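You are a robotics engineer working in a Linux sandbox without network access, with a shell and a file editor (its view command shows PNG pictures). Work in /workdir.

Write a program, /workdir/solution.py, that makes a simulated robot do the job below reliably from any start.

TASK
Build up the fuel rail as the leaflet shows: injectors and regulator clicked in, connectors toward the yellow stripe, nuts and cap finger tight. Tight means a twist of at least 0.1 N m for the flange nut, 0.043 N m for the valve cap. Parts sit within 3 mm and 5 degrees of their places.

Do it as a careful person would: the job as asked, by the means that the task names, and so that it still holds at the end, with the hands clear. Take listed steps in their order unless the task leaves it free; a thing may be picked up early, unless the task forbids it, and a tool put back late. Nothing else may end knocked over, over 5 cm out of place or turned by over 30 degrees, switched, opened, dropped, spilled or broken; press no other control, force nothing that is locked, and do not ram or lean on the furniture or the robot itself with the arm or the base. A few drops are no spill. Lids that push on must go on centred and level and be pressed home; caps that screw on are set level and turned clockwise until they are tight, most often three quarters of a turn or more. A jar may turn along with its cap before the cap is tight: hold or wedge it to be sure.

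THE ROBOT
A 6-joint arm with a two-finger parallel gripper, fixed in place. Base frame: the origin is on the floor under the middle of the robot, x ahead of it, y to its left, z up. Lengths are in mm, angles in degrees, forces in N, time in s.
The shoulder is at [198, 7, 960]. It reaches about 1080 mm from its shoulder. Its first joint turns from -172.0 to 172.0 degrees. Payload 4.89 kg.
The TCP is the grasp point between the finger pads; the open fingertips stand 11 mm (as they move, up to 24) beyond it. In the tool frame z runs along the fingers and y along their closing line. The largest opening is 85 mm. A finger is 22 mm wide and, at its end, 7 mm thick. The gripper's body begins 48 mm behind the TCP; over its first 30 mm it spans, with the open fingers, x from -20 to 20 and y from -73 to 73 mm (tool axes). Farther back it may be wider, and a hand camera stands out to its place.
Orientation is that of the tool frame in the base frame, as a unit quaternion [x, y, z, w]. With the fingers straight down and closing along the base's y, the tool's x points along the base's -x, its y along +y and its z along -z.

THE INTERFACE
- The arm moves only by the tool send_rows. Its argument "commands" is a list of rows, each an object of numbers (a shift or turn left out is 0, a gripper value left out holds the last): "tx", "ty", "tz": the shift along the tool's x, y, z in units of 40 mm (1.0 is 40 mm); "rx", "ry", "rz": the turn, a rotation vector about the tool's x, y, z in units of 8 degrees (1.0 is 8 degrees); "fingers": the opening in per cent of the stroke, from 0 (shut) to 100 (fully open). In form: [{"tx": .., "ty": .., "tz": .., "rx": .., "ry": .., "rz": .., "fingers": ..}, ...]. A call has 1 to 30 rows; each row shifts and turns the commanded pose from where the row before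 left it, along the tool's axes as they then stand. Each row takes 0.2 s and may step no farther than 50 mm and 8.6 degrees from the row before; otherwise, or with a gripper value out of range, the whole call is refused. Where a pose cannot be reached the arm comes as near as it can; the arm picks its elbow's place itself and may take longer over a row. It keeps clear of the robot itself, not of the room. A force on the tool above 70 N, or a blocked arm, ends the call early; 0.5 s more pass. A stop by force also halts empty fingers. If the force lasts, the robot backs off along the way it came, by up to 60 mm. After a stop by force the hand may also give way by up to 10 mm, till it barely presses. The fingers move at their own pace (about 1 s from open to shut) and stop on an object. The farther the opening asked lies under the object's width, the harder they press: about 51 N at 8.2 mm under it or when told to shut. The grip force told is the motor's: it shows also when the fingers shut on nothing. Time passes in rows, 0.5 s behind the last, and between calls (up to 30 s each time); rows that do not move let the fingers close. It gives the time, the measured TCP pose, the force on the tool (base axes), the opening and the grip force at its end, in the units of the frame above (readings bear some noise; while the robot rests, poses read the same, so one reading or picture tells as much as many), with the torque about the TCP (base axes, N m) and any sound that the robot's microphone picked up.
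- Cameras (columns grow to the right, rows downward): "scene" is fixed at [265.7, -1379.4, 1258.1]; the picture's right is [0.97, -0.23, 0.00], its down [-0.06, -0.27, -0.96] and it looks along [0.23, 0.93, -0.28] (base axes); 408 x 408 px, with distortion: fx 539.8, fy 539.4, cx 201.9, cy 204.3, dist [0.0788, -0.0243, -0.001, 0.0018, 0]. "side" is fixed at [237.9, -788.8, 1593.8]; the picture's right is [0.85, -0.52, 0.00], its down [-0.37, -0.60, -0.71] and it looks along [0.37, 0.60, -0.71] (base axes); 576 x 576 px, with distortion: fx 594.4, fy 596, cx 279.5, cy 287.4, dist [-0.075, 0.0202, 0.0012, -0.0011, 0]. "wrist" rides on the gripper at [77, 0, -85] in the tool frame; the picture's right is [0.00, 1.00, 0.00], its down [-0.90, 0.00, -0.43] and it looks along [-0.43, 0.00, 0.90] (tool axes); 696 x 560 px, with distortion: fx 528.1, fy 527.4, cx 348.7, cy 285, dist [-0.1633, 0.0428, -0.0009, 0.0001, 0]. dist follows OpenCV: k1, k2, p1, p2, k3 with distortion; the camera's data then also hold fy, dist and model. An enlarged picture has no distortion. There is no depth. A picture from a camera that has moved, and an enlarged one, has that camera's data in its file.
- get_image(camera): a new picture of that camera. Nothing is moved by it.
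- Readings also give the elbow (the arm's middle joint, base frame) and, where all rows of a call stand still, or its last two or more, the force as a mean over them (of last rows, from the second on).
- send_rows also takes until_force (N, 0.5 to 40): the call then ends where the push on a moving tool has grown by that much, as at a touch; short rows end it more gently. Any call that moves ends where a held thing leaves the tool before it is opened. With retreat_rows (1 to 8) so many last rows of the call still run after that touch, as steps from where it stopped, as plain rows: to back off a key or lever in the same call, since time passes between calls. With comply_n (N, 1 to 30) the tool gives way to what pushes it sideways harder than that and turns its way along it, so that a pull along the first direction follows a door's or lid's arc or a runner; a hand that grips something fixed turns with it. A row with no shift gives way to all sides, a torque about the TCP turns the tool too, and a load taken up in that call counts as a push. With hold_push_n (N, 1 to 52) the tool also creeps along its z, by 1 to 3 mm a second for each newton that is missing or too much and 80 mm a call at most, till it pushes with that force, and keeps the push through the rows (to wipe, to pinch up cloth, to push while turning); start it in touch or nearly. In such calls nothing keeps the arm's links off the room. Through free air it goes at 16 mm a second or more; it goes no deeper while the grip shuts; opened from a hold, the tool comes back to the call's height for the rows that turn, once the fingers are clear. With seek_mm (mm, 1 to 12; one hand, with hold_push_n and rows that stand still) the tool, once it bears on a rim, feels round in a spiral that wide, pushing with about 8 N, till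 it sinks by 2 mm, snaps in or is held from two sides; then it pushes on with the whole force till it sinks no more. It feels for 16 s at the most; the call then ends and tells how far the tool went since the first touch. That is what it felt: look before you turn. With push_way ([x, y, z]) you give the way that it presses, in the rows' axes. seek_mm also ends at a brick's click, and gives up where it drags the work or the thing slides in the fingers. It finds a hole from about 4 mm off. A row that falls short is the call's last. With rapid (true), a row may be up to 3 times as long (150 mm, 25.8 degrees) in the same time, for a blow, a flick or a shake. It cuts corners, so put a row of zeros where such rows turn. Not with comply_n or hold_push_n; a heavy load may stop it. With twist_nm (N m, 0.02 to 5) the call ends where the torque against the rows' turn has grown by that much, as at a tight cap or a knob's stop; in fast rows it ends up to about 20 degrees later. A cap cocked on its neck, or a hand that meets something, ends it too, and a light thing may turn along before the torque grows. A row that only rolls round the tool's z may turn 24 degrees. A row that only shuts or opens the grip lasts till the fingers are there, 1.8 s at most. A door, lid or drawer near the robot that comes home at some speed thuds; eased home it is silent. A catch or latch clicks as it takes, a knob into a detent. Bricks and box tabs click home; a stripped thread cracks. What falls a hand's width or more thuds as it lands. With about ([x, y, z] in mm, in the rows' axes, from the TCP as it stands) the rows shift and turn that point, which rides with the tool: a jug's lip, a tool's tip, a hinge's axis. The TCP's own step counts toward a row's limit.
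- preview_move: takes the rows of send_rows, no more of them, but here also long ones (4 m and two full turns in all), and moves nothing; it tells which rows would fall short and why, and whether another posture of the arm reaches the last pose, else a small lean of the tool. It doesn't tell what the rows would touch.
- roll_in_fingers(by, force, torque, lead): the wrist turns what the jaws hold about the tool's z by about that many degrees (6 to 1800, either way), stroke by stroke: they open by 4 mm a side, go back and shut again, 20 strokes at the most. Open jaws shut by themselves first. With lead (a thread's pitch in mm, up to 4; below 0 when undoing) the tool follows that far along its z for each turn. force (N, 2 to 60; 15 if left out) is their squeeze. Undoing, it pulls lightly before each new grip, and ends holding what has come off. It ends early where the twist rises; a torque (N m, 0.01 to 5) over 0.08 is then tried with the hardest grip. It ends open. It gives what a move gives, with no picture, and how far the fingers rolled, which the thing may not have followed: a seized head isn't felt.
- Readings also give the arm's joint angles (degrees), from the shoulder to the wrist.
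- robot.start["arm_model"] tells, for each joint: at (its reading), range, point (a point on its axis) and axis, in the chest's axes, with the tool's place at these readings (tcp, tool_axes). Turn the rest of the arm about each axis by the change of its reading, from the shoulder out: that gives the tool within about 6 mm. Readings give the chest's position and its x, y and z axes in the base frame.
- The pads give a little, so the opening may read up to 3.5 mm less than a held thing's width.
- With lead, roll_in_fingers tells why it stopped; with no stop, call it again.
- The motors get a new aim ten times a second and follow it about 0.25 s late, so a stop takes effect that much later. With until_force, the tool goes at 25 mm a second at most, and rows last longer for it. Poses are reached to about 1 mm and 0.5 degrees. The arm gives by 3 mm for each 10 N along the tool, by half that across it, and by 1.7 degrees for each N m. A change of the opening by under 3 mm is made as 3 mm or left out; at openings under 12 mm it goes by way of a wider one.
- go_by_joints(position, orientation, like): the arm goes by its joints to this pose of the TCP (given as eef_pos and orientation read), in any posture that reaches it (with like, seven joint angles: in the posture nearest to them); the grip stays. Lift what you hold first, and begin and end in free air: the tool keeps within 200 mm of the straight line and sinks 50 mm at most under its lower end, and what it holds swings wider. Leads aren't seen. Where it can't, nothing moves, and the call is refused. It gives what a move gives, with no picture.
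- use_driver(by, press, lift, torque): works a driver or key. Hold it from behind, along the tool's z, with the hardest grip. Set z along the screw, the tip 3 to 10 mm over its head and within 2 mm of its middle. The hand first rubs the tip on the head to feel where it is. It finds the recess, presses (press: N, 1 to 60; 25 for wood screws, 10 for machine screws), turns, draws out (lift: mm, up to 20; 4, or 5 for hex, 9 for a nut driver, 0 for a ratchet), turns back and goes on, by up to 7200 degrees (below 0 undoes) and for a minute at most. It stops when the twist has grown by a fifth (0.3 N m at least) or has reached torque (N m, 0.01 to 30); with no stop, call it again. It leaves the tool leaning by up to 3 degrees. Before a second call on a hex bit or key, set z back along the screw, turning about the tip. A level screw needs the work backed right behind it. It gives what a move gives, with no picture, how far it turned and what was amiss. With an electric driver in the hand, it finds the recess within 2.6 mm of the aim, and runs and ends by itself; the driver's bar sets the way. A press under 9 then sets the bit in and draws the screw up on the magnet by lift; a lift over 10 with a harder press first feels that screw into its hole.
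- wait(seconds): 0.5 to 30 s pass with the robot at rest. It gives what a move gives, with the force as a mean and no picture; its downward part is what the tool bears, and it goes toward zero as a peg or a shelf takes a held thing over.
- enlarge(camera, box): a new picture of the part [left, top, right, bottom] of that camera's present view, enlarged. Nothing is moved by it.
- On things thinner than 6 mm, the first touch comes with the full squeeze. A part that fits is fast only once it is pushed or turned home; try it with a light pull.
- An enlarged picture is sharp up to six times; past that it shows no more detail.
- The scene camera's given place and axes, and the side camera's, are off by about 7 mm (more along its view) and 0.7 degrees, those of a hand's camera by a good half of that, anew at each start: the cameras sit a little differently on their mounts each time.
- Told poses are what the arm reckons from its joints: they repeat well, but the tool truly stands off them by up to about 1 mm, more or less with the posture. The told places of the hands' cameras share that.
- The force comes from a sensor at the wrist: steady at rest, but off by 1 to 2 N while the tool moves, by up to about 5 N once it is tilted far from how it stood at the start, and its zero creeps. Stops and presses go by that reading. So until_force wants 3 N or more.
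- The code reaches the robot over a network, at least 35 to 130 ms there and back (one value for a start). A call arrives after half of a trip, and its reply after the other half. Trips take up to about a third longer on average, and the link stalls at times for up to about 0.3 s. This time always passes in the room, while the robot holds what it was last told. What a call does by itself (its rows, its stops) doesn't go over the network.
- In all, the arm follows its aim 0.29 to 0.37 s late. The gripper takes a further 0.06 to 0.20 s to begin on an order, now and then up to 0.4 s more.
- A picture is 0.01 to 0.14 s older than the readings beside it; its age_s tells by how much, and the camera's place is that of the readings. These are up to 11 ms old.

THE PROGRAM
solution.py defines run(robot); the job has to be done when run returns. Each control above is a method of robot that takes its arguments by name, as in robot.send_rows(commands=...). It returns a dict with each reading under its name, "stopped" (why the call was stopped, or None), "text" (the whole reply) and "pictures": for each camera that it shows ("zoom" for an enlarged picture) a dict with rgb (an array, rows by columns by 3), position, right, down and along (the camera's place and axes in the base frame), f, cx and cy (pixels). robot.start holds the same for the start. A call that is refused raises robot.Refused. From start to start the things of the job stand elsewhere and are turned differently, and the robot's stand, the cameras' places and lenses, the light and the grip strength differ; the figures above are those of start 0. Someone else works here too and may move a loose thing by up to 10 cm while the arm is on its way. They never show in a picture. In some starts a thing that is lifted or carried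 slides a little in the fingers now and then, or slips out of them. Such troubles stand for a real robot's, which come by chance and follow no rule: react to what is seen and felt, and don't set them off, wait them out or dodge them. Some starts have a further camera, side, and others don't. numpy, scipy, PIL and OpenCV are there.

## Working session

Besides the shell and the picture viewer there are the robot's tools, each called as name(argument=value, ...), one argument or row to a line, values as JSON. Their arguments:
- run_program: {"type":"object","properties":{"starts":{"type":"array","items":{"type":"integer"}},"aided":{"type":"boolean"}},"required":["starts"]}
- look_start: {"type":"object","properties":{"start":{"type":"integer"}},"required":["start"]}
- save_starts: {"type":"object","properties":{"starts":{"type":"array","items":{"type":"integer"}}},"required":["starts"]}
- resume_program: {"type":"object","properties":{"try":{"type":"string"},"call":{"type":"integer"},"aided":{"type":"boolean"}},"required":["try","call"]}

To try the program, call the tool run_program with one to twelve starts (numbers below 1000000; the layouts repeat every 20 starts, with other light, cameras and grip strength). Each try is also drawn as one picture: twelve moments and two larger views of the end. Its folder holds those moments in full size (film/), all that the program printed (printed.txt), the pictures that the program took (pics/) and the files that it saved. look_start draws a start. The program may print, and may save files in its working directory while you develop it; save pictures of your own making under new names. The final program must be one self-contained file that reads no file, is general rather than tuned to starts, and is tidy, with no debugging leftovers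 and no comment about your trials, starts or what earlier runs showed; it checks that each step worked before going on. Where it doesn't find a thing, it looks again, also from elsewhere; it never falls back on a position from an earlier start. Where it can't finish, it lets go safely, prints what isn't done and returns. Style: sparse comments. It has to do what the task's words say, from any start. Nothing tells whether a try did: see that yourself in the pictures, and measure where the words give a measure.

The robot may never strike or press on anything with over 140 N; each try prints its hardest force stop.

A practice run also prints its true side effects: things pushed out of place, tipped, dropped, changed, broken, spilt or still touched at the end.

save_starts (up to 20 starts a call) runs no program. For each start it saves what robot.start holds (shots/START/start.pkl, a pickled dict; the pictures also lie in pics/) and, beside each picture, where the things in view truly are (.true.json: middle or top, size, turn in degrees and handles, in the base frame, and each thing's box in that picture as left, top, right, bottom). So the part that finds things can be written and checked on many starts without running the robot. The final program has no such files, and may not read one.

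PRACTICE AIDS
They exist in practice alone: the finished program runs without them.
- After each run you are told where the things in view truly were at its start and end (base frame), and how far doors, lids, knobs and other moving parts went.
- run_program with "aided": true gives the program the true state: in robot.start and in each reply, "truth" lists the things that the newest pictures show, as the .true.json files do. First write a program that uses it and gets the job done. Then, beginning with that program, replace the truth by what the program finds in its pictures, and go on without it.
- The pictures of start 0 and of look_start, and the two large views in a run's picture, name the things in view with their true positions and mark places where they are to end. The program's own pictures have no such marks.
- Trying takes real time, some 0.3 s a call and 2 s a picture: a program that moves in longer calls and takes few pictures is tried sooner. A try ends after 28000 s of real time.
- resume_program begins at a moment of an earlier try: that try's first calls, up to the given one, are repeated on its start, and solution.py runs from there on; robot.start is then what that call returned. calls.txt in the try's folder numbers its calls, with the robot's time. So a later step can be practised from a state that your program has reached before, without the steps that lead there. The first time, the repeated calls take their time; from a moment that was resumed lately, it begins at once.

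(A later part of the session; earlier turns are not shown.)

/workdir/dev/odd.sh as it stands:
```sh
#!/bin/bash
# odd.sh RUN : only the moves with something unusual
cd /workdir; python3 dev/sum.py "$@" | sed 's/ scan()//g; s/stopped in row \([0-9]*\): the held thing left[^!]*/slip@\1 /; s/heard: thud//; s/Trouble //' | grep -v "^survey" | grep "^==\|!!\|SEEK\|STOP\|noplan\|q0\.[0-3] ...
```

```bash
cd /workdir && cat dev/build.sh && wc -l src/*.py && ls runs | tail -5
```

```text
#!/bin/bash
# build.sh [dev script [state.pkl]]  -> solution.py
cd /workdir
python3 - "$@" <<'Q'
import sys,glob,base64
parts=[open(f).read().strip('\n') for f in sorted(glob.glob('src/*.py'))]
if len(sys.argv)>1:
    st=base64.b64encode(open(sys.argv[2],'rb').read()) if len(sys.argv)>2 else None
    parts+=[open('dev/hook.py').read().strip('\n'),f'STATE = {st!r}',open(sys.argv[1]).read().strip('\n')]
open('solution.py','w').write('\n\n\n'.join(parts)+'\n')
Q
python3 -c "import ast;ast.parse(open('/workdir/solution.py').read())"
  107 src/a_geom.py
  167 src/b_solids.py
  255 src/c_parts.py
   66 src/d_kin.py
  161 src/e_vision.py
  339 src/f_find.py
   65 src/g_arm.py
  212 src/h_plan.py
  163 src/i_sight.py
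  388 src/j_job.py
 1923 total
024_start34
024_start35
024_start36
024_start37
024_start38
```

```bash
cd /workdir && dev/odd.sh 024 2>&1 | head -120; ls runs/024 | head -40
```

```text
== 024_start38
24 inj w14 33/60>bloc hold34(q0.31 [0 0 0] [ 2  0 -1]) left0.4/0.1
70 inj w14 34/60>bloc hold80(q0.35 [0 0 0] [ 2  1 -1]) left0.3/0.5
== 024_start34
== 024_start31
== 024_start36
267 reg w37 33/60>bloc !!the regulator is not where the fingers sought it
277 reg w37 33/60>bloc loc279(q0.05 0mm 0d) !!the regulator is not where it was
== 024_start21
== 024_start30
24 inj w14 33/60>bloc hold33(q0.33 [0 0 0] [0 0 0]) !!the injector has moved in the fingers
253 nut w13 0/0>mani STOP259:slip@3 !!the flange nut is not in the fingers
301 reg w37 33/60>bloc !!the regulator sits badly in the fingers
312 reg w37 0/0>rail STOP325:slip@3 !!the regulator is not in the fingers
== 024_start37
275 nut w13 15/15>bench !!there is no free way for the arm
== 024_start23
25 inj w34 32/60>bloc STOP32:slip@4 !!the injector is not in the fingers
292 nut w13 0/0>mani thud STOP299: slip@11 !!the flange nut is not in the fingers
300 nut w15 59/45>bench scan(nut.69) hold324(q0.36 [5 0 0] [1 0 0]) left0.3/-3.4
== 024_start33
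115 inj w34 32/60>bloc STOP122:slip@4 !!the injector is not in the fingers
== 024_start32
396 cap w16 0/0>rail host406(q0.23 0.0) PUSH SEEK left2.4/3.3 ver(q0.82 z-0.9) rolled 1031
== 024_start35
197 inj w34 32/60>bloc STOP204:slip@8 !!the injector is not in the fingers
382 cap w16 0/0>rail hold392(q0.47 [ 1  0 -4] [0 0 0]) PUSH SEEK left1.2/3.9 ver(q0.77 z-0.1) rolled 1082
== 024_start28
75 inj w34 32/60>bloc STOP83:slip@6 !!the injector is not in the fingers
194 inj w21 6/6>bench loc199(q0.8 14mm 68d) loc202(q0.72 13mm 68d) thud STOP210: slip@14 !!the injector is not in the fingersls: cannot access 'runs/024': No such file or directory
```

```bash
cd /workdir && cat src/j_job.py
```

```text
# ---------------------------------------------------------------- handling

# The opening of the fingers for pressing on a part, and the height at which they meet it.
CROWNS = {INJECTOR: (0, 68), REGULATOR: (13, 40)}
# A thread's pitch, the turn that it takes in all, and the torque to which it is tightened.
THREADS = {NUT: (1.25, 2160, 0.2), CAP: (0.8, 1080, 0.08)}
# How far a held part is expected to be off, in shifts and turns along its own axes.
SWAY = {INJECTOR: (3, 3, 3, 4, 4, 6), REGULATOR: (3, 3, 3, 4, 4, 1), RAIL: (3, 0.7, 2, 0.2, 2, 0.7),
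        NUT: (2, 2, 1, 1.5, 1.5, 3), CAP: (2, 2, 1, 1.5, 1.5, 1)}
SETBACKS = 8


class Job(Worker):
    """Takes the parts to their seats."""

    def seats(self, thing):
        """The places at which a part can be fitted."""
        kind, manifold, rail = thing.kind, self.scene.first(MANIFOLD), self.scene.first(RAIL)
        if kind is INJECTOR:
            seats = [Seat(manifold, shift([x, 0, BOSS_TOP - INJECTOR_STUB]) @ spin(Z, -90), INJECTOR_STUB, True) for x in BORES]
        elif kind is RAIL:
            seats = [Seat(manifold, shift((POST_TOP - EAR_UNDER) * Z), STUD_TOP - POST_TOP, True)]
        else:
            host, spots, entry = {
                NUT: (manifold, [(x, y, NUT_SEAT) for x, y in STUDS], STUD_TOP - NUT_SEAT),
                REGULATOR: (rail, [(PORT_X, 0, REGULATOR_SEAT)], PORT_TOP - REGULATOR_SEAT),
                CAP: (rail, [(VALVE_X, 0, CAP_SEAT)], VALVE_TOP - CAP_SEAT)}[kind]
            seats = [Seat(host, shift(spot) @ spin(Z, yaw), entry, True) for spot, yaw in product(spots, range(0, 360, 30))]
        return self.vacant(seats, thing)

    def stands(self, thing):
        """The holes of the white block in which a part can be stood up."""
        block, holes, top, stub = {
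            INJECTOR: (LARGE_BLOCK, LARGE_HOLES, LARGE_TOP, INJECTOR_STUB),
            REGULATOR: (SMALL_BLOCK, SMALL_HOLES, SMALL_TOP, REGULATOR_STUB)}.get(thing.kind, (None, (), 0, 0))
        host = self.scene.first(block)
        return self.vacant([Seat(host, shift([x, y, top - stub]) @ spin(Z, yaw), stub)
                            for (x, y), yaw in product(holes, ROUND) if host], thing)

    def vacant(self, seats, thing):
        others = Solids.join([other.solids for other in self.scene.things if other is not thing
                              and other.kind.rests and (other.kind is thing.kind or not other.fitted)])
        points = thing.kind.shape.points[::5]
        return [seat for seat in seats if others.clearance(carry(seat.pose, points), 0, 1) > 0]

    def clearings(self, thing, lie):
        """Places on the bench at which a part that lies like this has room all round."""
        manifold, others, shape = self.scene.first(MANIFOLD), self.scene.hindrances(thing), thing.kind.shape
        base, points = self.planner.kinematics.base, shape.points[::len(shape.points) // 50]
        spots = [spot for spot in product(range(-480, 481, 60), (-115, -60, 0, 60, 120), [0])
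                 if 380 < norm((carry(manifold.pose, spot) - base)[:2]) < 700 + shape.radius
                 and norm((carry(manifold.pose, spot) - thing.middle)[:2]) > 30]
        seats = [Seat(manifold, shift(spot) @ spin(Z, yaw) @ lie) for spot, yaw in product(spots, range(0, 360, 30))]
        edges = [np.min(np.minimum(y - WORK_FRONT, WORK_SIDE - abs(x))) for x, y, _ in (carry(seat.place, points).T for seat in seats)]
        rooms = [others.clearance(carry(seat.pose, points), 0, 70) for seat in seats]
        for least, inland in ((70, 110), (70, 35), (45, 35), (20, 35)):
            yield [seat for seat, room, edge in zip(seats, rooms, edges) if room >= least and edge > inland]

    def goals(self, thing, aside, upright):
        """Sets of seats for a part's next move, the best first, each with the lean that the tool may have there."""
        kind, roll = thing.kind, attitude(thing.pose)[1]
        if not aside:
            yield self.seats(thing), 1
            if not thing.seat:
                yield self.stands(thing), 62
        rests = [(tilt, rest + kind.period * round((roll - rest) / kind.period) if kind.period else roll) for tilt, rest in kind.rests]
        if kind is INJECTOR:
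            rests.append((92, roll))
        for tilt, roll in rests:
            clearings = self.clearings(thing, lying(tilt, roll, kind.shape)) if tilt < upright - 10 else ()
            for drop, seats in product((0, 5, 10) if kind in THREADS else (0,), clearings):
                yield [Seat(seat.host, shift(drop * Z) @ seat.place) for seat in seats], 62

    def moves(self, thing, aside=False, upright=360):
        """A part's possible moves, the best first; those to the bench leave it more upright than this tilt."""
        return self.planner.transfers(self.arm.aim, thing, self.goals(thing, aside, upright))

    def plan(self, thing, aside=False):
        """The next move of a part on its way to being fitted, or out of the way; if possible one that leads further."""
        first = None
        for transfer in islice(self.moves(thing, aside), 0, 60, 5):
            there = Thing(thing.kind, self.scene.grounded(thing.kind, transfer.seat.pose))
            if aside or transfer.seat.entry or any(self.moves(there, upright=attitude(there.pose)[0])):
                return transfer
            first = first or transfer
        return first

    def approach(self, thing, aside):
        """Brings the hand before a part and measures it from there; gives its next move."""
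        seen, steady = None, False
        for _ in range(6):
            transfer = self.plan(thing, aside)
            if (thing.vague and not (transfer and transfer.seat.entry)
                    and self.face(thing.middle, thing.kind.close, unlike=thing.eyes[-2:], without=thing)):
                self.locate(thing)
                continue
            if not transfer:
                raise Trouble(f'there is no room to take the {thing.kind.name}')
            ready = thing.pose @ transfer.grasp.tool @ shift(-STAND_OFF * Z)
            change = np.inf if seen is None else np.abs(difference(seen, ready)).max()
            self.arm.grip(transfer.opening)
            if change > 8 and not self.reach(ready):
                thing.tried += (transfer.grasp,)
                continue
            if change < 20 or steady:
                return transfer
            before = thing.middle
            self.locate(thing)
            seen, steady = self.arm.pose, seen is not None and norm(thing.middle - before) < 3
        raise Trouble(f'the hand does not get to the {thing.kind.name}')

    def pick(self, transfer):
        arm, thing, grasp = self.arm, transfer.thing, transfer.grasp
        tool = thing.pose @ grasp.tool
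        rise, thing.seat = LIFT + (thing.seat.entry if thing.seat else 0), None
        thing.tried += (grasp,)
        arm.slide(tool @ shift(-50 * Z))
        there = arm.slide(tool, until_force=8) or difference(arm.pose, tool)[2] < 2
        if there:
            arm.grip(0)
        if not there or abs(arm.gap - grasp.width) > 5:
            arm.grip(transfer.opening)
            arm.slide(tool @ shift(-STAND_OFF * Z))
            thing.seen_from = np.inf
            raise Trouble(f'the {thing.kind.name} is not where the fingers sought it')
        self.held, self.hold = thing, inverse(arm.pose) @ thing.pose
        arm.slide(shift(rise * Z) @ arm.aim)
        self.check_hold()

    def measure_hold(self, view):
        """Measures how the part sits in the fingers."""
        thing, tool = self.held, self.arm.pose
        kind, pose = thing.kind, tool @ self.hold
        found = [self.scene.settle(kind, pose, [view], thing, 3, SWAY[kind])]
        if found[0].quality < 0.5:
            moves = [shift(step * axis) for axis in (X, Z) for step in (-10, -5, 5, 10)]
            moves += [spin(Y, turn) for turn in (-25, -12, 12, 25)]
            pivot = tool @ shift((fingertip(self.arm.gap) - 8) * Z)
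            found += [self.scene.settle(kind, pivot @ move @ inverse(pivot) @ pose, [view], thing, 3, SWAY[kind]) for move in moves]
        best = max(found, key=lambda t: t.merit)
        if best.quality < 0.3:
            raise Trouble(f'the {kind.name} has moved in the fingers')
        self.hold = inverse(tool) @ turned_like(kind, best.pose, pose)

    def measure_host(self, host, views):
        found = self.scene.settle(host.kind, host.pose, views, host, 3, (2, 2, 0.7, 0.01, 0.01, 1))
        if found.quality > 0.3:
            host.pose = found.pose

    def offer(self, seat):
        """Holds the part just above its seat; gives the tool's pose at which it is seated."""
        arm, thing, shape = self.arm, self.held, self.held.kind.shape
        for _ in range(3):
            before = self.hold
            self.go(shift((seat.entry + HOVER) * Z) @ seat.pose @ inverse(self.hold))
            self.check_hold()
            close = self.look(np.vstack([ball(carry(arm.pose @ self.hold, shape.middle), shape.radius + 6),
                                         ball(carry(seat.pose, seat.entry * Z), 12)]))
            self.measure_hold(close)
            thing.pose = arm.pose @ self.hold
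            if np.abs(difference(before, self.hold)).max() < 4:
                break
        if seat.entry:
            self.measure_host(seat.host, [close, self.look()])
        goal = seat.pose @ inverse(self.hold)
        deepest = goal if seat.final else shift(4 * Z) @ goal
        if self.planner.room(deepest, hand_shape(round(arm.gap)).points, self.scene.obstacles(thing), forearm=50) < -1.5:
            raise Trouble(f'the {thing.kind.name} sits badly in the fingers')
        arm.slide(shift((seat.entry + 10) * Z) @ goal)
        arm.creep(shift((seat.entry + 3) * Z) @ goal)
        arm.tare = min(arm.force[2], 6)
        self.check_hold()
        return goal

    def insert(self, seat):
        """Brings the part into its seat, feeling for the way in if need be; gives the tool's pose at which it is seated."""
        arm, kind = self.arm, self.held.kind
        gentle = seat.final and kind in THREADS
        short = THREADS[kind][0] * THREADS[kind][1] / 360 + 1 if gentle else 5 if kind is RAIL or not seat.final else 3
        for _ in range(3):
            goal = self.offer(seat)
            arm.slide(shift(-3 * Z) @ goal, until_force=5 if gentle else 8)
            if gentle or seat.entry and arm.pose[2, 3] > goal[2, 3] + short:
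                arm.push(6 if gentle else 12)
            if seat.entry and arm.pose[2, 3] > goal[2, 3] + short:
                arm.push(6 if gentle else 12, seek_mm=3)
            self.check_hold()
            if arm.pose[2, 3] < goal[2, 3] + short + 1 or not seat.entry:
                return goal
            arm.ease()
            arm.slide(shift((seat.entry + HOVER) * Z) @ goal)
        raise Trouble(f'the {kind.name} does not go in')

    def leave(self, seat, release):
        arm, thing = self.arm, self.held
        arm.ease()
        thing.pose, thing.seat, thing.tried, thing.eyes = seat.pose, seat if seat.entry else None, (), ()
        if not seat.entry:
            thing.pose, thing.seen_from = self.scene.grounded(thing.kind, thing.pose), np.inf
        arm.grip(release)
        self.held = None
        if thing.kind is RAIL and abs(arm.aim[2, 1]) > 0.7:  # drawn out level, the upper finger tips it toward the hand
            arm.slide(shift(-20 * heading(bearing(arm.aim[:3, 2]))) @ arm.aim, 5, until_force=12)
        arm.slide(arm.aim @ shift(-STAND_OFF * Z))

    def press(self, thing, force):
        """Presses on a part's top with the fingertips."""
        arm, (gap, top) = self.arm, CROWNS[thing.kind]
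        tool = pointing(-Z, arm.aim[:3, 0], carry(thing.pose, (top + fingertip(gap)) * Z))
        arm.grip(gap)
        self.go(shift(15 * Z) @ tool)
        arm.slide(shift(-4 * Z) @ tool, until_force=8)
        arm.push(force, 14)
        arm.ease()
        arm.slide(shift(30 * Z) @ tool)

    def click_in(self, transfer, before):
        arm, thing = self.arm, transfer.thing
        if arm.clicks == before:
            arm.push(0.55 * arm.squeeze, 10)
        self.leave(transfer.seat, transfer.release)
        self.verify(thing)
        for force in (40, 47, 52, 52):
            if arm.clicks == before:
                self.press(thing, force)
        if arm.clicks == before:
            thing.seat = None
            raise Trouble(f'the {thing.kind.name} does not click in')

    def screw_on(self, transfer, goal):
        arm, thing, seat = self.arm, transfer.thing, transfer.seat
        pitch, whole, torque = THREADS[thing.kind]
        depth = -(goal[2, 3] - seat.pose[2, 3])
        turned, tight = 0, 0

        def centre():
            left = pitch * max(whole - turned, 0) / 360
            arm.slide(pointing(-Z, arm.pose[:3, 0], seat.pose[:3, 3] + (left + 0.5 - depth) * Z))

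        if lean_of(goal) > 2.5 or norm((goal - seat.pose)[:2, 3]) > 2:
            arm.ease()
            arm.grip(transfer.grasp.width + 8)
            depth = -transfer.grasp.tool[2, 3]
            centre()
        while tight < 2 and turned < whole + 1500:
            step = arm.roll(360, pitch, torque)
            turned += step
            if arm.gap < transfer.grasp.width - 4:
                self.leave(seat, transfer.release)
                self.lose(thing, thing.middle, 'has come off')
            tight = (tight if step < 45 else 0) + 1 if 'torque asked' in (arm.stopped or '') else 0
            if step < 1 and not tight:
                break
            centre()
        if tight and turned < 0.6 * whole:
            arm.roll(-turned - 360, pitch, 2 * torque)
            arm.grip(0)
            self.hold = inverse(arm.pose) @ shift((arm.pose[2, 3] + depth - seat.pose[2, 3]) * Z) @ seat.pose
            raise Trouble(f'the {thing.kind.name} binds on its thread')
        self.leave(seat, transfer.release)
        self.verify(thing)
        if not tight:
            thing.seat = None
            raise Trouble(f'the {thing.kind.name} does not get tight')

    def verify(self, thing):
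        """Looks, if need be also from elsewhere, whether a part is in its seat."""
        kind, eyes = thing.kind, []
        for _ in range(3):
            view = self.look_at(thing.middle, kind.shape.radius + 8)
            found = max((self.scene.settle(kind, thing.pose @ spin(Z, roll), [view], thing, 2, (1, 1, 3, 1.5, 1.5, 10))
                         for roll in ((0, 20, 40) if kind is NUT else (0,))), key=lambda t: t.merit)
            distance, turn = apart(kind, thing.pose, found.pose)
            if found.quality > 0.3 and distance < 3 and (turn < 3.8 or kind is NUT):
                return found
            eyes.append(view.eye)
            self.face(thing.middle, 150 + 1.5 * kind.shape.radius, unlike=eyes, without=thing)
        thing.seat, thing.seen_from = None, np.inf
        raise Trouble(f'the {kind.name} is not in its seat')

    def move_on(self, thing, aside=False):
        """Takes a part one step further on its way."""
        transfer = self.approach(thing, aside)
        self.pick(transfer)
        seat, clicks = transfer.seat, self.arm.clicks
        goal = self.insert(seat)
        if not seat.final:
            self.leave(seat, transfer.release)
        elif thing.kind in THREADS:
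            self.screw_on(transfer, goal)
        elif thing.kind is RAIL:
            self.arm.push(20)
            self.leave(seat, transfer.release)
            self.verify(thing)
        else:
            self.click_in(transfer, clicks)
        thing.fitted = seat.final

    def put_down(self):
        """Sets what the hand holds on a free spot of the bench, as it hangs in the fingers."""
        arm, thing = self.arm, self.held
        arm.ease()
        stuck = not arm.slide(shift(LIFT * Z) @ arm.aim, until_force=30) and arm.force[2] < -10
        self.check_hold()
        thing.pose, thing.seen_from = arm.pose @ self.hold, np.inf
        grasp, release = Grasp(inverse(self.hold), arm.gap, 0), arm.gap + 10
        lie = frame(thing.pose[:3, :3]) @ shift(-thing.kind.shape.middle)
        lie = shift((25 - foot(thing.kind, lie)) * Z) @ lie
        hand, obstacles = hand_shape(round(release)).points, self.scene.obstacles(thing)
        tools = (tool for seats in self.clearings(thing, lie)
                 for tool in sorted((seat.pose @ grasp.tool for seat in seats), key=lambda tool: self.planner.travel(arm.aim, tool)))
        tool = None if stuck else next((tool for tool in tools if self.planner.room(tool, hand, obstacles) > 12), None)
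        if tool is not None:
            self.go(tool)
            arm.slide(shift(-45 * Z) @ tool, until_force=5)
            self.check_hold()
        self.leave(Seat(thing, inverse(thing.pose) @ arm.pose @ self.hold), release)

    def advance(self, kind):
        """Moves a part of this kind a step on, or something that is in its way."""
        scene = self.scene
        if self.held:
            self.put_down()
        if self.missed is not None or not scene.loose(kind):
            self.search(WANTED, self.missed)
        things = sorted(scene.loose(kind), key=lambda t: (len(t.tried), not t.seat, norm(t.middle - self.arm.pose[:3, 3])))
        if not things:
            raise Trouble(f'no loose {kind.name} is to be seen')
        choice = None
        for thing in things:
            transfer = self.plan(thing)
            if transfer and (transfer.seat.entry or not choice):
                choice = thing
            if transfer and transfer.seat.entry:
                break
        choice = choice or next((thing for thing in things if thing.vague), None)
        if choice:
            return self.move_on(choice)
        spots = np.vstack([carry(things[0].pose, kind.shape.points), carry(scene.first(MANIFOLD).pose, [(x, 0, 50) for x in BORES])])
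        gaps = {t: t.solids.clearance(spots, 0, 100) for t in scene.things if t.kind.rests and not t.fitted and t is not things[0]}
        for other in sorted(gaps, key=gaps.get):
            if gaps[other] < 60 and self.plan(other, aside=True):
                return self.move_on(other, aside=True)
        things[0].seen_from = np.inf
        raise Trouble(f'there is no room to take the {kind.name}')

    def left(self, kind):
        return NEEDED[kind] - sum(thing.kind is kind and thing.fitted for thing in self.scene.things)

    def fit(self, kind):
        """Fits all parts of a kind, and starts over with a part when a step goes wrong."""
        setbacks = 0
        for _ in range(6 * NEEDED[kind] + 3 * SETBACKS):
            left = self.left(kind)
            if not left:
                return
            try:
                self.advance(kind)
            except (Trouble, self.robot.Refused) as trouble:
                print(f'Setback: {trouble}.')
                setbacks += 1
                if setbacks > SETBACKS:
                    raise
            if self.left(kind) < left:
                setbacks = 0
        raise Trouble(f'the {kind.name} gets no nearer to its seat')

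    def stand_back(self):
        if self.held:
            self.put_down()
        self.go(self.planner.raised(self.arm.aim, self.scene.level + 330))
        self.arm.grip(OPEN)


def run(robot):
    job = Job(robot)
    try:
        job.survey()
        for kind in NEEDED:
            job.fit(kind)
    except (Trouble, robot.Refused) as trouble:
        print(f'Stopped: {trouble}.')
    try:
        job.stand_back()
    except (Trouble, robot.Refused) as trouble:
        print(f'Could not stand back: {trouble}.')
    undone = [f'{job.left(kind)} x {kind.name}' for kind in NEEDED if job.left(kind)]
    print('Not fitted: ' + ', '.join(undone) if undone else 'The fuel rail is built up.')
```

```bash
cd /workdir && cat src/g_arm.py src/h_plan.py
```

```text
# ---------------------------------------------------------------- moves

ROW, ROW_UNITS = ('tx', 'ty', 'tz', 'rx', 'ry', 'rz'), np.array([40, 40, 40, 8, 8, 8])
GIVE = 0.3  # mm for each newton along the tool


class Arm:
    """Sends the moves and keeps the last readings."""

    def __init__(self, robot):
        self.robot, self.clicks = robot, 0
        self.tare = 0.0  # the upward force that is read when nothing is touched
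        self.read(robot.start)

    def read(self, reply, aim=None):
        self.pose = frame(Rotation.from_quat(reply['orientation']).as_matrix(), reply['eef_pos'])
        self.gap, self.squeeze, self.force = reply['finger_gap'], reply['grasp_force'], np.array(reply['force'])
        self.stopped, self.text = reply.get('stopped'), reply.get('text', '')
        self.clicks += sum(line.count('snap') + line.count('click') for line in self.text.splitlines() if line.startswith('heard'))
        there = aim is not None and not self.stopped and np.all(np.abs(difference(aim, self.pose)) < [2, 2, 2, 1, 1, 1])
        self.aim = aim if there else self.pose
        return there

    def follow(self, poses, rest=1, **options):
        """Goes through the poses, with a row for each; tells whether it got to their end."""
        poses = poses + poses[-1:] * rest
        for first in range(0, len(poses), 30):
            part = poses[first:first + 30]
            rows = [dict(zip(ROW, (difference(a, b) / ROW_UNITS).tolist())) for a, b in zip([self.aim] + part, part)]
            if not self.read(self.robot.send_rows(commands=rows, **options), part[-1]):
                return False
        return True

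    def slide(self, pose, step=20.0, **options):
        return self.follow(straight(self.aim, pose, step), **options)

    def creep(self, pose):
        """Goes slowly, which leaves no error across the way but a steady one; the next move makes that good."""
        if self.slide(pose, 4):
            self.aim = frame(self.aim[:3, :3], self.pose[:3, 3])

    def grip(self, gap):
        if abs(gap - self.gap) > 1.5:
            self.read(self.robot.send_rows(commands=[{'fingers': float(np.clip(100 * gap / OPEN, 0, 100))}]), self.aim)

    def wait(self):
        self.read(self.robot.wait(seconds=1.0), self.aim)

    def push(self, force, rows=8, **options):
        """Pushes straight down for a while."""
        way = (-self.pose[2, :3]).tolist()
        self.read(self.robot.send_rows(commands=[{}] * rows, hold_push_n=force, push_way=way, **options))

    def ease(self):
        """Takes the push off without moving."""
        for _ in range(3):
            if self.force[2] > self.tare + 3:
                self.aim = self.pose
                self.slide(shift(GIVE * (self.force[2] - self.tare) * Z) @ self.pose)

    def roll(self, angle, pitch, torque):
        """Turns a screw stroke by stroke; tells how far the fingers rolled."""
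        reply = self.robot.roll_in_fingers(by=angle, force=20, torque=torque, lead=pitch if angle > 0 else -pitch)
        self.read(reply)
        return abs(reply['fingers rolled'])
# ---------------------------------------------------------------- planning

STAND_OFF, LIFT, HOVER = 70.0, 40.0, 14.0


@dataclass(eq=False)
class Grasp:
    """The tool's pose in a part's frame."""
    tool: np.ndarray
    width: float
    cost: float


def grasps(centre, width, closings, leans, depth, cost=0.0, place=np.eye(4)):
    """Grasps around a point: the closing line turned about z, the fingers leaned about the closing line."""
    spots = [(0, d) for d in (11, 8, 5.5, 3.5) if d <= depth] + [(-6, 5), (6, 5), (-8, 3), (8, 3), (-4, 1), (4, 1)]
    angles = [(closing - 90, 180 + lean) for closing, lean in product(closings, leans)]
    return [Grasp(frame(axes, centre + axes @ [aside, 0, deep - fingertip(width)]), width,
                  cost + 0.15 * (depth - deep) + 0.1 * abs(aside))
            for axes in place[:3, :3] @ Rotation.from_euler('ZY', angles, degrees=True).as_matrix() for aside, deep in spots]


def end_grasps(length, depth, cost):
    """Grasps from end to end."""
    return grasps((0, 0, length / 2), length, (0, 180), ROUND, depth, cost, spin(Y, 90))


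def rail_grasps(xs, z, width, roll):
    """Grasps across the bar, from the side that this roll about it turns the top to."""
    return [grasp for x in xs for grasp in grasps((x, 0, z), width, (90, 270), range(-45, 46, 15), 11, abs(x) / 5, spin(X, roll))]


LEANS = range(-150, 151, 15)
GRASPS = {
    INJECTOR: (grasps((0, 0, 38), 19, (90, 270), LEANS, 11)
               + grasps((7.2, 0, 41), 33.4, (0, 180), LEANS, 11, 0.2)
               + grasps((7.2, 0, 41), 34.1, (-9, 9, 171, 189), LEANS, 11, 0.6)
               + grasps((0, 0, 62), 13.5, ROUND, LEANS, 8, 2)
               + grasps((0, 0, 20), 21, ROUND, LEANS, 8, 3)
               + grasps((0, 0, 5), 14.1, ROUND, range(45, 151, 15), 5.5, 4)
               + end_grasps(68, 8, 4)),
    RAIL: (rail_grasps((0, -15, 15, -35, 35), 25, 22, 0) + rail_grasps((0, -15, 15, -35, 35), BAR_Z, 22, 180)
           + rail_grasps((0, -10, 10), BAR_Z, 20.2, -90) + rail_grasps((-35, 35), 16.6, 33.2, -90)),
    REGULATOR: grasps((0, 0, 25), 37, ROUND, LEANS, 11) + end_grasps(50, 8, 3),
    NUT: (grasps((0, 0, 6), 13, range(30, 360, 60), ROUND, 3.5)
          + grasps((0, 0, 7), 15, range(0, 360, 60), ROUND, 3.5, 1.5)
          + grasps((0, 0, 3), 17.7, range(0, 360, 30), ROUND, 5.5, 2.5)
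          + end_grasps(10.3, 5.5, 1)),
    CAP: grasps((0, 0, 9), 15.7, ROUND, ROUND, 5.5) + end_grasps(16, 5.5, 1),
}


@dataclass
class Seat:
    """A place for a part in the frame of its host, and how far the part slides in to get there."""
    host: Thing
    place: np.ndarray
    entry: float = 0.0
    final: bool = False

    @property
    def pose(self):
        return self.host.pose @ self.place


@dataclass
class Transfer:
    thing: Thing
    grasp: Grasp
    opening: float
    seat: Seat
    release: float


def lean_of(pose):
    return np.degrees(np.arccos(np.clip(-pose[..., 2, 2], -1, 1)))


class Planner:
    """Finds grasps, ways and viewpoints at which the robot has room."""

    def __init__(self, start, scene):
        self.kinematics, self.scene = Kinematics(start), scene
        self.stand = slab((-120, 120), (-120, 120), (-1000, 60), shift(self.kinematics.base))

    def room(self, pose, points, obstacles, far=15.0, forearm=70.0):
        """The least gap left by the arm, and by these points of the tool's frame."""
        points, links = carry(pose, points), self.kinematics.links(self.kinematics.solve(pose))
        return min(obstacles.clearance(points, 0, far), obstacles.clearance(links, 60, far), self.stand.clearance(points, 0, far),
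                   np.linalg.norm(points[::12, None] - links[:10], axis=2).min() - forearm)

    def travel(self, a, b):
        if not self.kinematics.reaches(b):
            return np.inf
        return norm((self.kinematics.solve(b) - self.kinematics.solve(a)) * [2, 2, 1, 1, 1, 0.5])

    def joint_line(self, a, b):
        """Poses, each a row apart, on the way on which all joints move evenly."""
        ends, count = (self.kinematics.solve(a), self.kinematics.solve(b)), 1
        while True:
            poses = [self.kinematics.pose(joints) for joints in np.linspace(*ends, count + 1)]
            steps = np.array([difference(p, q) for p, q in zip(poses, poses[1:])])
            excess = np.max(np.linalg.norm(steps.reshape(-1, 2, 3), axis=2) / [42, 7.5])
            if excess <= 1:
                return poses[1:]
            count = int(np.ceil(count * excess))

    def raised(self, pose, height):
        """The pose at this height, drawn in toward the robot as far as it takes to be in reach."""
        inward = unit((self.kinematics.base - pose[:3, 3]) * [1, 1, 0])
        poses = (shift(max(height - pose[2, 3], 0) * Z + d * inward) @ pose for d in (0, 30, 70, 130, 200, -60, -120))
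        return next((p for p in poses if self.kinematics.reaches(p)), pose)

    def upright(self, pose, tucked):
        """The pose with the fingers straight down, where the wrist has room to roll; if asked, with the arm drawn in."""
        joints = self.kinematics.solve(pose)
        lift, bend = (5, 100) if tucked else joints[1:3]
        return self.kinematics.pose([joints[0], lift, bend, lift + bend, 90, joints[5]])

    def route(self, start, goal, points, obstacles, loaded):
        """A low, free way for the hand; with a load, one that stays over the bench if there is any."""
        def room(pose):
            return self.room(pose, points, obstacles, forearm=50)

        def free(poses):
            between = (p for a, b in zip([start] + poses, poses) for p in straight(a, b, 22, 8))
            return all(room(p) >= min(14, *(gap - 1 + norm((p - end)[:3, 3]) / 6 for end, gap in ends)) for p in between)

        ends, floor = [(end, room(end)) for end in (start, goal)], min(start[2, 3], goal[2, 3])
        corners = (start, goal), (start @ shift(-80 * Z), goal @ shift(-80 * Z))
        for guarded, detour, corner, rise in product((True, False) if loaded else (False,), (None, 'upright', 'tucked'),
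                                                     corners, (0, 40, 80, 130, 180, 250, 330, 420)):
            first, last = (self.raised(pose, floor + rise) for pose in corner)
            middle = [self.raised(self.upright(pose, detour == 'tucked'), floor + rise) for pose in (first, last) if detour]
            stops = [start, first, *middle, last, goal]
            if all(self.kinematics.reaches(stop, -3) for stop in stops[1:]):
                poses = [p for a, b in zip(stops, stops[1:]) if norm(difference(a, b)) > 0.01 for p in self.joint_line(a, b)]
                if guarded and min(map(self.scene.inland, poses), default=70) < min(70, *map(self.scene.inland, (start, goal))) - 10:
                    continue
                if free(poses):
                    return poses
        raise Trouble('there is no free way for the arm')

    def viewpoints(self, start, point, distance, yaws=range(0, 360, 30), unlike=(), without=None):
        """Poses from which the camera has a point in the middle of its picture, the handiest first."""
        options = []
        for tilt, side, yaw in product((1, 15, 30, 45), range(0, 360, 30), yaws):
            way = np.cos(np.radians(tilt)) * Z + np.sin(np.radians(tilt)) * heading(side)
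            pose = pointing(-way, heading(yaw), point + distance * way) @ inverse(MOUNT)
            if (tilt > 1 or side == 0) and all(angle_between(way, eye - point) > 25 for eye in unlike):
                options.append((tilt + lean_of(pose) / 2 + self.travel(start, pose) / 4, pose))
        obstacles, screens = self.scene.obstacles(), self.scene.solids(without)
        for cost, pose in sorted(options, key=lambda option: option[0]):
            eye = (pose @ MOUNT)[:3, 3]
            if (cost < np.inf and screens.cast(eye, unit(point - eye)[None])[0][0] > distance - 40
                    and self.room(pose, hand_shape(round(OPEN)).points, obstacles, 25) >= 25):
                yield pose

    def opening(self, kind, pose, grasp, rise, obstacles, margin):
        """How far the fingers can open around a part at this pose; None if it cannot be taken or left there."""
        def clear(gap, poses, solids, least):
            points = hand_shape(round(gap)).points
            return all(self.kinematics.reaches(p, 2) and self.room(p, points, solids, least + 1) > least for p in poses)

        tool = pose @ grasp.tool
        own = kind.shape.solids.at(pose)
        if own.clearance(carry(tool, hand_shape(round(grasp.width + 2)).points), 0, 1) < 0:
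            return None
        if not clear(grasp.width, [shift(h * Z) @ tool for h in np.linspace(0, rise, 4)], obstacles, margin):
            return None
        way = [tool @ shift(-d * Z) for d in (0, 8, 18, 30, 48, STAND_OFF)]
        for gap in grasp.width + np.array([14, 9, 5]):
            if clear(gap, way, obstacles, margin) and clear(gap, way, Solids.join([own, self.scene.top()]), 1.2):
                return gap
        return None

    def landings(self, start, kind, grasp, seats, obstacles):
        """The seats at which a part held like this can be left, the nearest first, each with the opening for that."""
        ways = [(self.travel(start, seat.pose @ grasp.tool), seat) for seat in seats]
        for _, seat in sorted((way for way in ways if way[0] < np.inf), key=lambda way: way[0]):
            release = self.opening(kind, seat.pose, grasp, seat.entry + LIFT, obstacles, 1.0)
            if release:
                yield seat, release

    def handiest(self, start, thing, seat, steepest):
        """The grasps with which a thing could go to a seat on a bare bench, with the tool leaning there by no more than steepest."""
        costs, grasps = {}, GRASPS[thing.kind]
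        tools = np.array([grasp.tool for grasp in grasps])
        here, there = thing.pose @ tools, seat.pose @ tools
        leans, askew = (lean_of(here), lean_of(there)), np.abs(here[:, 2, 1])
        awkward = (leans[0] / 35) ** 2 + (leans[1] / 45) ** 2 + 4 * askew
        for grasp in thing.tried:
            awkward += 2 * (np.abs(tools - grasp.tool)[:, :3, :3].max((1, 2)) < 0.35)
        for i in np.flatnonzero((leans[0] < 70) & (leans[1] <= steepest) & (askew < (0.8 if thing.kind is RAIL else 0.6))):
            hand = np.vstack([hand_shape(round(grasps[i].width + more)).points for more in (0, 5)])
            if all((hand @ tool[2, :3]).min() + tool[2, 3] > self.scene.level + 1.2 for tool in (here[i], there[i])):
                costs[grasps[i]] = grasps[i].cost + awkward[i] + self.travel(start, here[i]) / 400
        return sorted((grasp for grasp in costs if costs[grasp] < np.inf), key=costs.get)

    def transfers(self, start, thing, goals):
        """The ways to bring a thing to the seats of one goal after another, the handiest first."""
        obstacles = self.scene.hindrances(thing)
        opening = lru_cache(None)(lambda grasp, margin: self.opening(thing.kind, thing.pose, grasp, LIFT, obstacles, margin))
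        for seats, steepest in goals:
            covered = set()
            for margin, grasp in product((3, 1), self.handiest(start, thing, seats[0], steepest) if seats else ()):
                # On the open bench, grasps that are turned alike fare alike.
                key = grasp if seats[0].entry else tuple(grasp.tool[:3, :3].round(2).flat)
                if key not in covered and opening(grasp, margin):
                    covered.add(key)
                    for landing in self.landings(thing.pose @ grasp.tool, thing.kind, grasp, seats, obstacles):
                        yield Transfer(thing, grasp, opening(grasp, margin), *landing)
```

```bash
cd /workdir && cat src/i_sight.py; ls runs/024_start35
```

```text
# ---------------------------------------------------------------- getting about and looking

WANTED = (LARGE_BLOCK, SMALL_BLOCK, RAIL, REGULATOR, INJECTOR, CAP, NUT)
# Points around the manifold to look at, each with the camera's distance.
STATIONS = ((380, 30, 540), (0, 30, 540), (-380, 30, 540),
            *((x, y, 400) for y in (-100, 170) for x in (-450, -150, 150, 450)[::1 if y < 0 else -1]))


class Worker:
    """The arm with its camera, and what it knows of the bench."""

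    def __init__(self, robot):
        self.robot, self.arm, self.scene = robot, Arm(robot), Scene()
        self.planner = Planner(robot.start, self.scene)
        self.lens = View(robot.start['pictures']['wrist'], np.zeros(3), np.eye(4), self.arm.pose, OPEN)
        self.bench, self.offset = None, np.eye(4)
        self.held, self.hold, self.missed = None, None, None
        self.eyes = {station: [] for station in STATIONS}

    def go(self, pose):
        for _ in range(3):
            points = hand_shape(round(self.arm.gap)).points
            if self.held:
                points = np.vstack([points, carry(self.hold, self.held.kind.shape.points)])
            poses = self.planner.route(self.arm.aim, pose, points, self.scene.obstacles(self.held), self.held is not None)
            if not poses or self.arm.follow(poses):
                return
            self.check_hold()
        raise Trouble('the arm does not get where it should')

    def reach(self, pose):
        try:
            self.go(pose)
            return True
        except Trouble:
            return False

    def check_hold(self):
        if self.held and self.arm.stopped:
            self.arm.wait()
        if self.held and self.arm.gap < 6:
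            thing, self.held = self.held, None
            self.lose(thing, self.arm.pose[:3, 3], 'is not in the fingers')

    def lose(self, thing, point, words):
        self.scene.things.remove(thing)
        self.missed = point
        raise Trouble(f'the {thing.kind.name} {words}')

    def look(self, points=None):
        """A picture of the hand camera, enlarged around some points if they are given."""
        if points is None:
            picture = self.robot.get_image(camera='wrist')['pictures']['wrist']
        else:
            camera = self.arm.pose @ inverse(self.lens.tool) @ self.lens.told @ self.offset
            pixels, size = self.lens.project(points, camera), self.lens.size
            low, high = np.clip(pixels.min(0), 0, size), np.clip(pixels.max(0), 0, size)
            half = size * np.clip(np.max((high - low) / size), 1 / 6, 1) / 2
            middle = np.clip((low + high) / 2, half, size - half)
            box = np.r_[middle - half, middle + half].round().astype(int).tolist()
            picture = self.robot.enlarge(camera='wrist', box=box)['pictures']['zoom']
        if self.bench is None:
            self.bench = bench_shade(picture['rgb'])
        return View(picture, self.bench, self.offset, self.arm.pose, self.arm.gap)

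    def look_at(self, point, radius):
        return self.look(ball(point, radius))

    def face(self, point, distance, **wishes):
        """Takes the camera to where it sees a point; tells whether it could."""
        return any(map(self.reach, islice(self.planner.viewpoints(self.arm.aim, point, distance, **wishes), 3)))

    def find_manifold(self):
        """Finds the manifold from high up, and learns from it how the camera sits on the hand."""
        scene, base = self.scene, self.planner.kinematics.base
        scene.fences = [slab((-3000, 3000), (-3000, 3000), (0, min(300, self.arm.pose[2, 3] - BENCH - 40)), shift(BENCH * Z))]
        pictures = self.robot.start['pictures']
        fixed = pictures.get('side', pictures['scene'])
        aim = np.array(fixed['position']) + np.array(fixed['along']) * (BENCH - fixed['position'][2]) / fixed['along'][2]
        for reach, turn in product((480, 700), (0, -35, 35, -70, 70, -105, 105)):
            side = bearing(aim - base) + turn
            if not self.face(base * [1, 1, 0] + reach * heading(side) + BENCH * Z, 600, yaws=[side + 90]):
                continue
            self.bench = None
            found = scene.spot(MANIFOLD, self.look())
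            if found and found[0].quality > 0.2:
                pose, views = found[0].pose, []
                for x, yaw in ((0, 90), (-150, 0), (150, -90)):
                    if self.face(carry(pose, [x, 0, 30]), 470, yaws=[bearing(pose[:3, 3] - base) + yaw]):
                        views.append(self.look())
                        if len(views) == 1:
                            pose = (scene.spot(MANIFOLD, views[0]) + found)[0].pose
                manifold, offset = calibrate(views, pose) if len(views) > 1 else (found[0], self.offset)
                if manifold.quality > 0.5:
                    self.offset, scene.level = offset, manifold.pose[2, 3]
                    scene.things.append(manifold)
                    return views
        raise Trouble('the manifold is not to be seen')

    def survey(self):
        """Learns where everything is."""
        scene, views = self.scene, self.find_manifold()
        manifold = scene.first(MANIFOLD).pose
        leaflet = scene.find_leaflet(views)
        scene.things.append(leaflet)
        for station in STATIONS[:3]:
            self.visit(station)
        scene.fences = [slab((-1500, 1500), (WORK_BACK + 30, 1500), (0, 330), manifold),
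                        slab((-235, 235), (-10, 190), (0, 305), leaflet.pose @ spin(X, -27.5))]
        self.search(WANTED, stations=STATIONS[3:])

    def visit(self, station):
        """Looks at a stretch of the bench, each time from another side."""
        scene, manifold, eyes = self.scene, self.scene.first(MANIFOLD).pose, self.eyes.get(station, [])
        if self.face(carry(manifold, [*station[:2], 0]), station[2], unlike=eyes[-3:],
                     yaws=bearing(manifold[:3, 0]) + np.arange(0, 360, 90)):
            eyes.append((self.arm.pose @ MOUNT)[:3, 3])
            self.scan()
        rail = scene.first(RAIL)
        if rail and not rail.fitted and rail.vague and self.face(rail.middle, RAIL.close, without=rail):
            scene.things.remove(rail)
            self.scan()

    def search(self, kinds, near=None, stations=STATIONS):
        """Looks over the bench, first around a point, until all things of these kinds are known."""
        if near is not None:
            spot = carry(inverse(self.scene.first(MANIFOLD).pose), near)[:2]
            stations = [(*spot, 420), *sorted(stations, key=lambda station: norm(station[:2] - spot))]
        self.missed = None
        for station in stations:
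            if any(self.scene.lacks(kind) for kind in kinds):
                self.visit(station)

    def scan(self):
        """Forgets the loose things that are gone from their places in view, and takes note of new ones."""
        scene, view = self.scene, self.look()
        scene.things = [thing for thing in scene.things if not scene.gone(thing, view)]
        for kind in WANTED:
            for pixel in scene.evidence(view).patches(kind, scene.level + 15) if scene.lacks(kind) else ():
                point = view.on_level(pixel, scene.level + 15)
                if scene.lacks(kind) and scene.on_bench(point) and view.shows(pixel, 20):
                    close = view if kind is RAIL else self.look_at(point, kind.shape.radius + 15)
                    for thing in scene.spot(kind, close, near=point, within=kind.shape.radius + 5)[:1]:
                        if thing.quality > kind.sure:
                            scene.things.append(scene.rest(thing, close))

    def locate(self, thing):
        """Measures a thing anew from where the camera is."""
        scene, kind = self.scene, thing.kind
        view = self.look_at(thing.middle, kind.shape.radius + 12)
        found = [scene.settle(kind, thing.pose, [view], thing, rough) for rough in (2, 6)]
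        if not (thing.seat and max(t.quality * t.colours ** 3 for t in found) > 0.45):
            found += scene.spot(kind, view, thing, thing.middle, kind.shape.radius + 10)
        if max(t.quality for t in found) < 0.45:
            found.append(scene.polish(found[1], scene.evidence(view, thing), thing))
        found = [t for t in found if t.quality > 0.35]
        if not found:
            self.lose(thing, thing.middle, 'is not where it was')
        best = scene.rest(max(found, key=lambda t: t.merit), view)
        if apart(kind, best.pose, thing.pose)[0] > 6:
            thing.seat = None
        thing.pose, thing.seen_from = turned_like(kind, best.pose, thing.pose), best.seen_from
        thing.eyes += (view.eye,)
calls.txt
film
film.png
log.txt
o_027_loc.jpg
o_033_hold.jpg
o_034_host.jpg
o_043_loc.jpg
o_049_hold.jpg
o_050_host.jpg
o_060_ver.jpg
o_071_loc.jpg
o_078_hold.jpg
o_080_hold.jpg
o_081_host.jpg
o_090_loc.jpg
o_097_hold.jpg
o_098_host.jpg
o_109_ver.jpg
o_118_loc.jpg
o_121_loc.jpg
o_127_hold.jpg
o_136_loc.jpg
o_142_hold.jpg
o_143_host.jpg
o_151_loc.jpg
o_157_hold.jpg
o_158_host.jpg
o_169_ver.jpg
o_180_loc.jpg
o_183_loc.jpg
o_189_hold.jpg
o_191_hold.jpg
o_199_loc.jpg
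o_213_loc.jpg
o_219_hold.jpg
o_220_host.jpg
o_228_loc.jpg
o_234_hold.jpg
o_235_host.jpg
o_245_ver.jpg
o_256_loc.jpg
o_262_hold.jpg
o_263_host.jpg
o_273_ver.jpg
o_276_loc.jpg
o_282_hold.jpg
o_283_host.jpg
o_306_ver.jpg
o_308_loc.jpg
o_314_hold.jpg
o_315_host.jpg
o_338_ver.jpg
o_341_loc.jpg
o_347_hold.jpg
o_348_host.jpg
o_356_loc.jpg
o_362_hold.jpg
o_363_host.jpg
o_374_ver.jpg
o_386_loc.jpg
o_392_hold.jpg
o_394_hold.jpg
o_395_host.jpg
o_414_ver.jpg
pics
printed.txt
shots.pkl
solution.py
state_116.pkl
state_133.pkl
state_149.pkl
state_177.pkl
state_197.pkl
state_205.pkl
state_226.pkl
state_24.pkl
state_253.pkl
state_273.pkl
state_306.pkl
state_338.pkl
state_354.pkl
state_382.pkl
state_40.pkl
state_68.pkl
state_88.pkl
```

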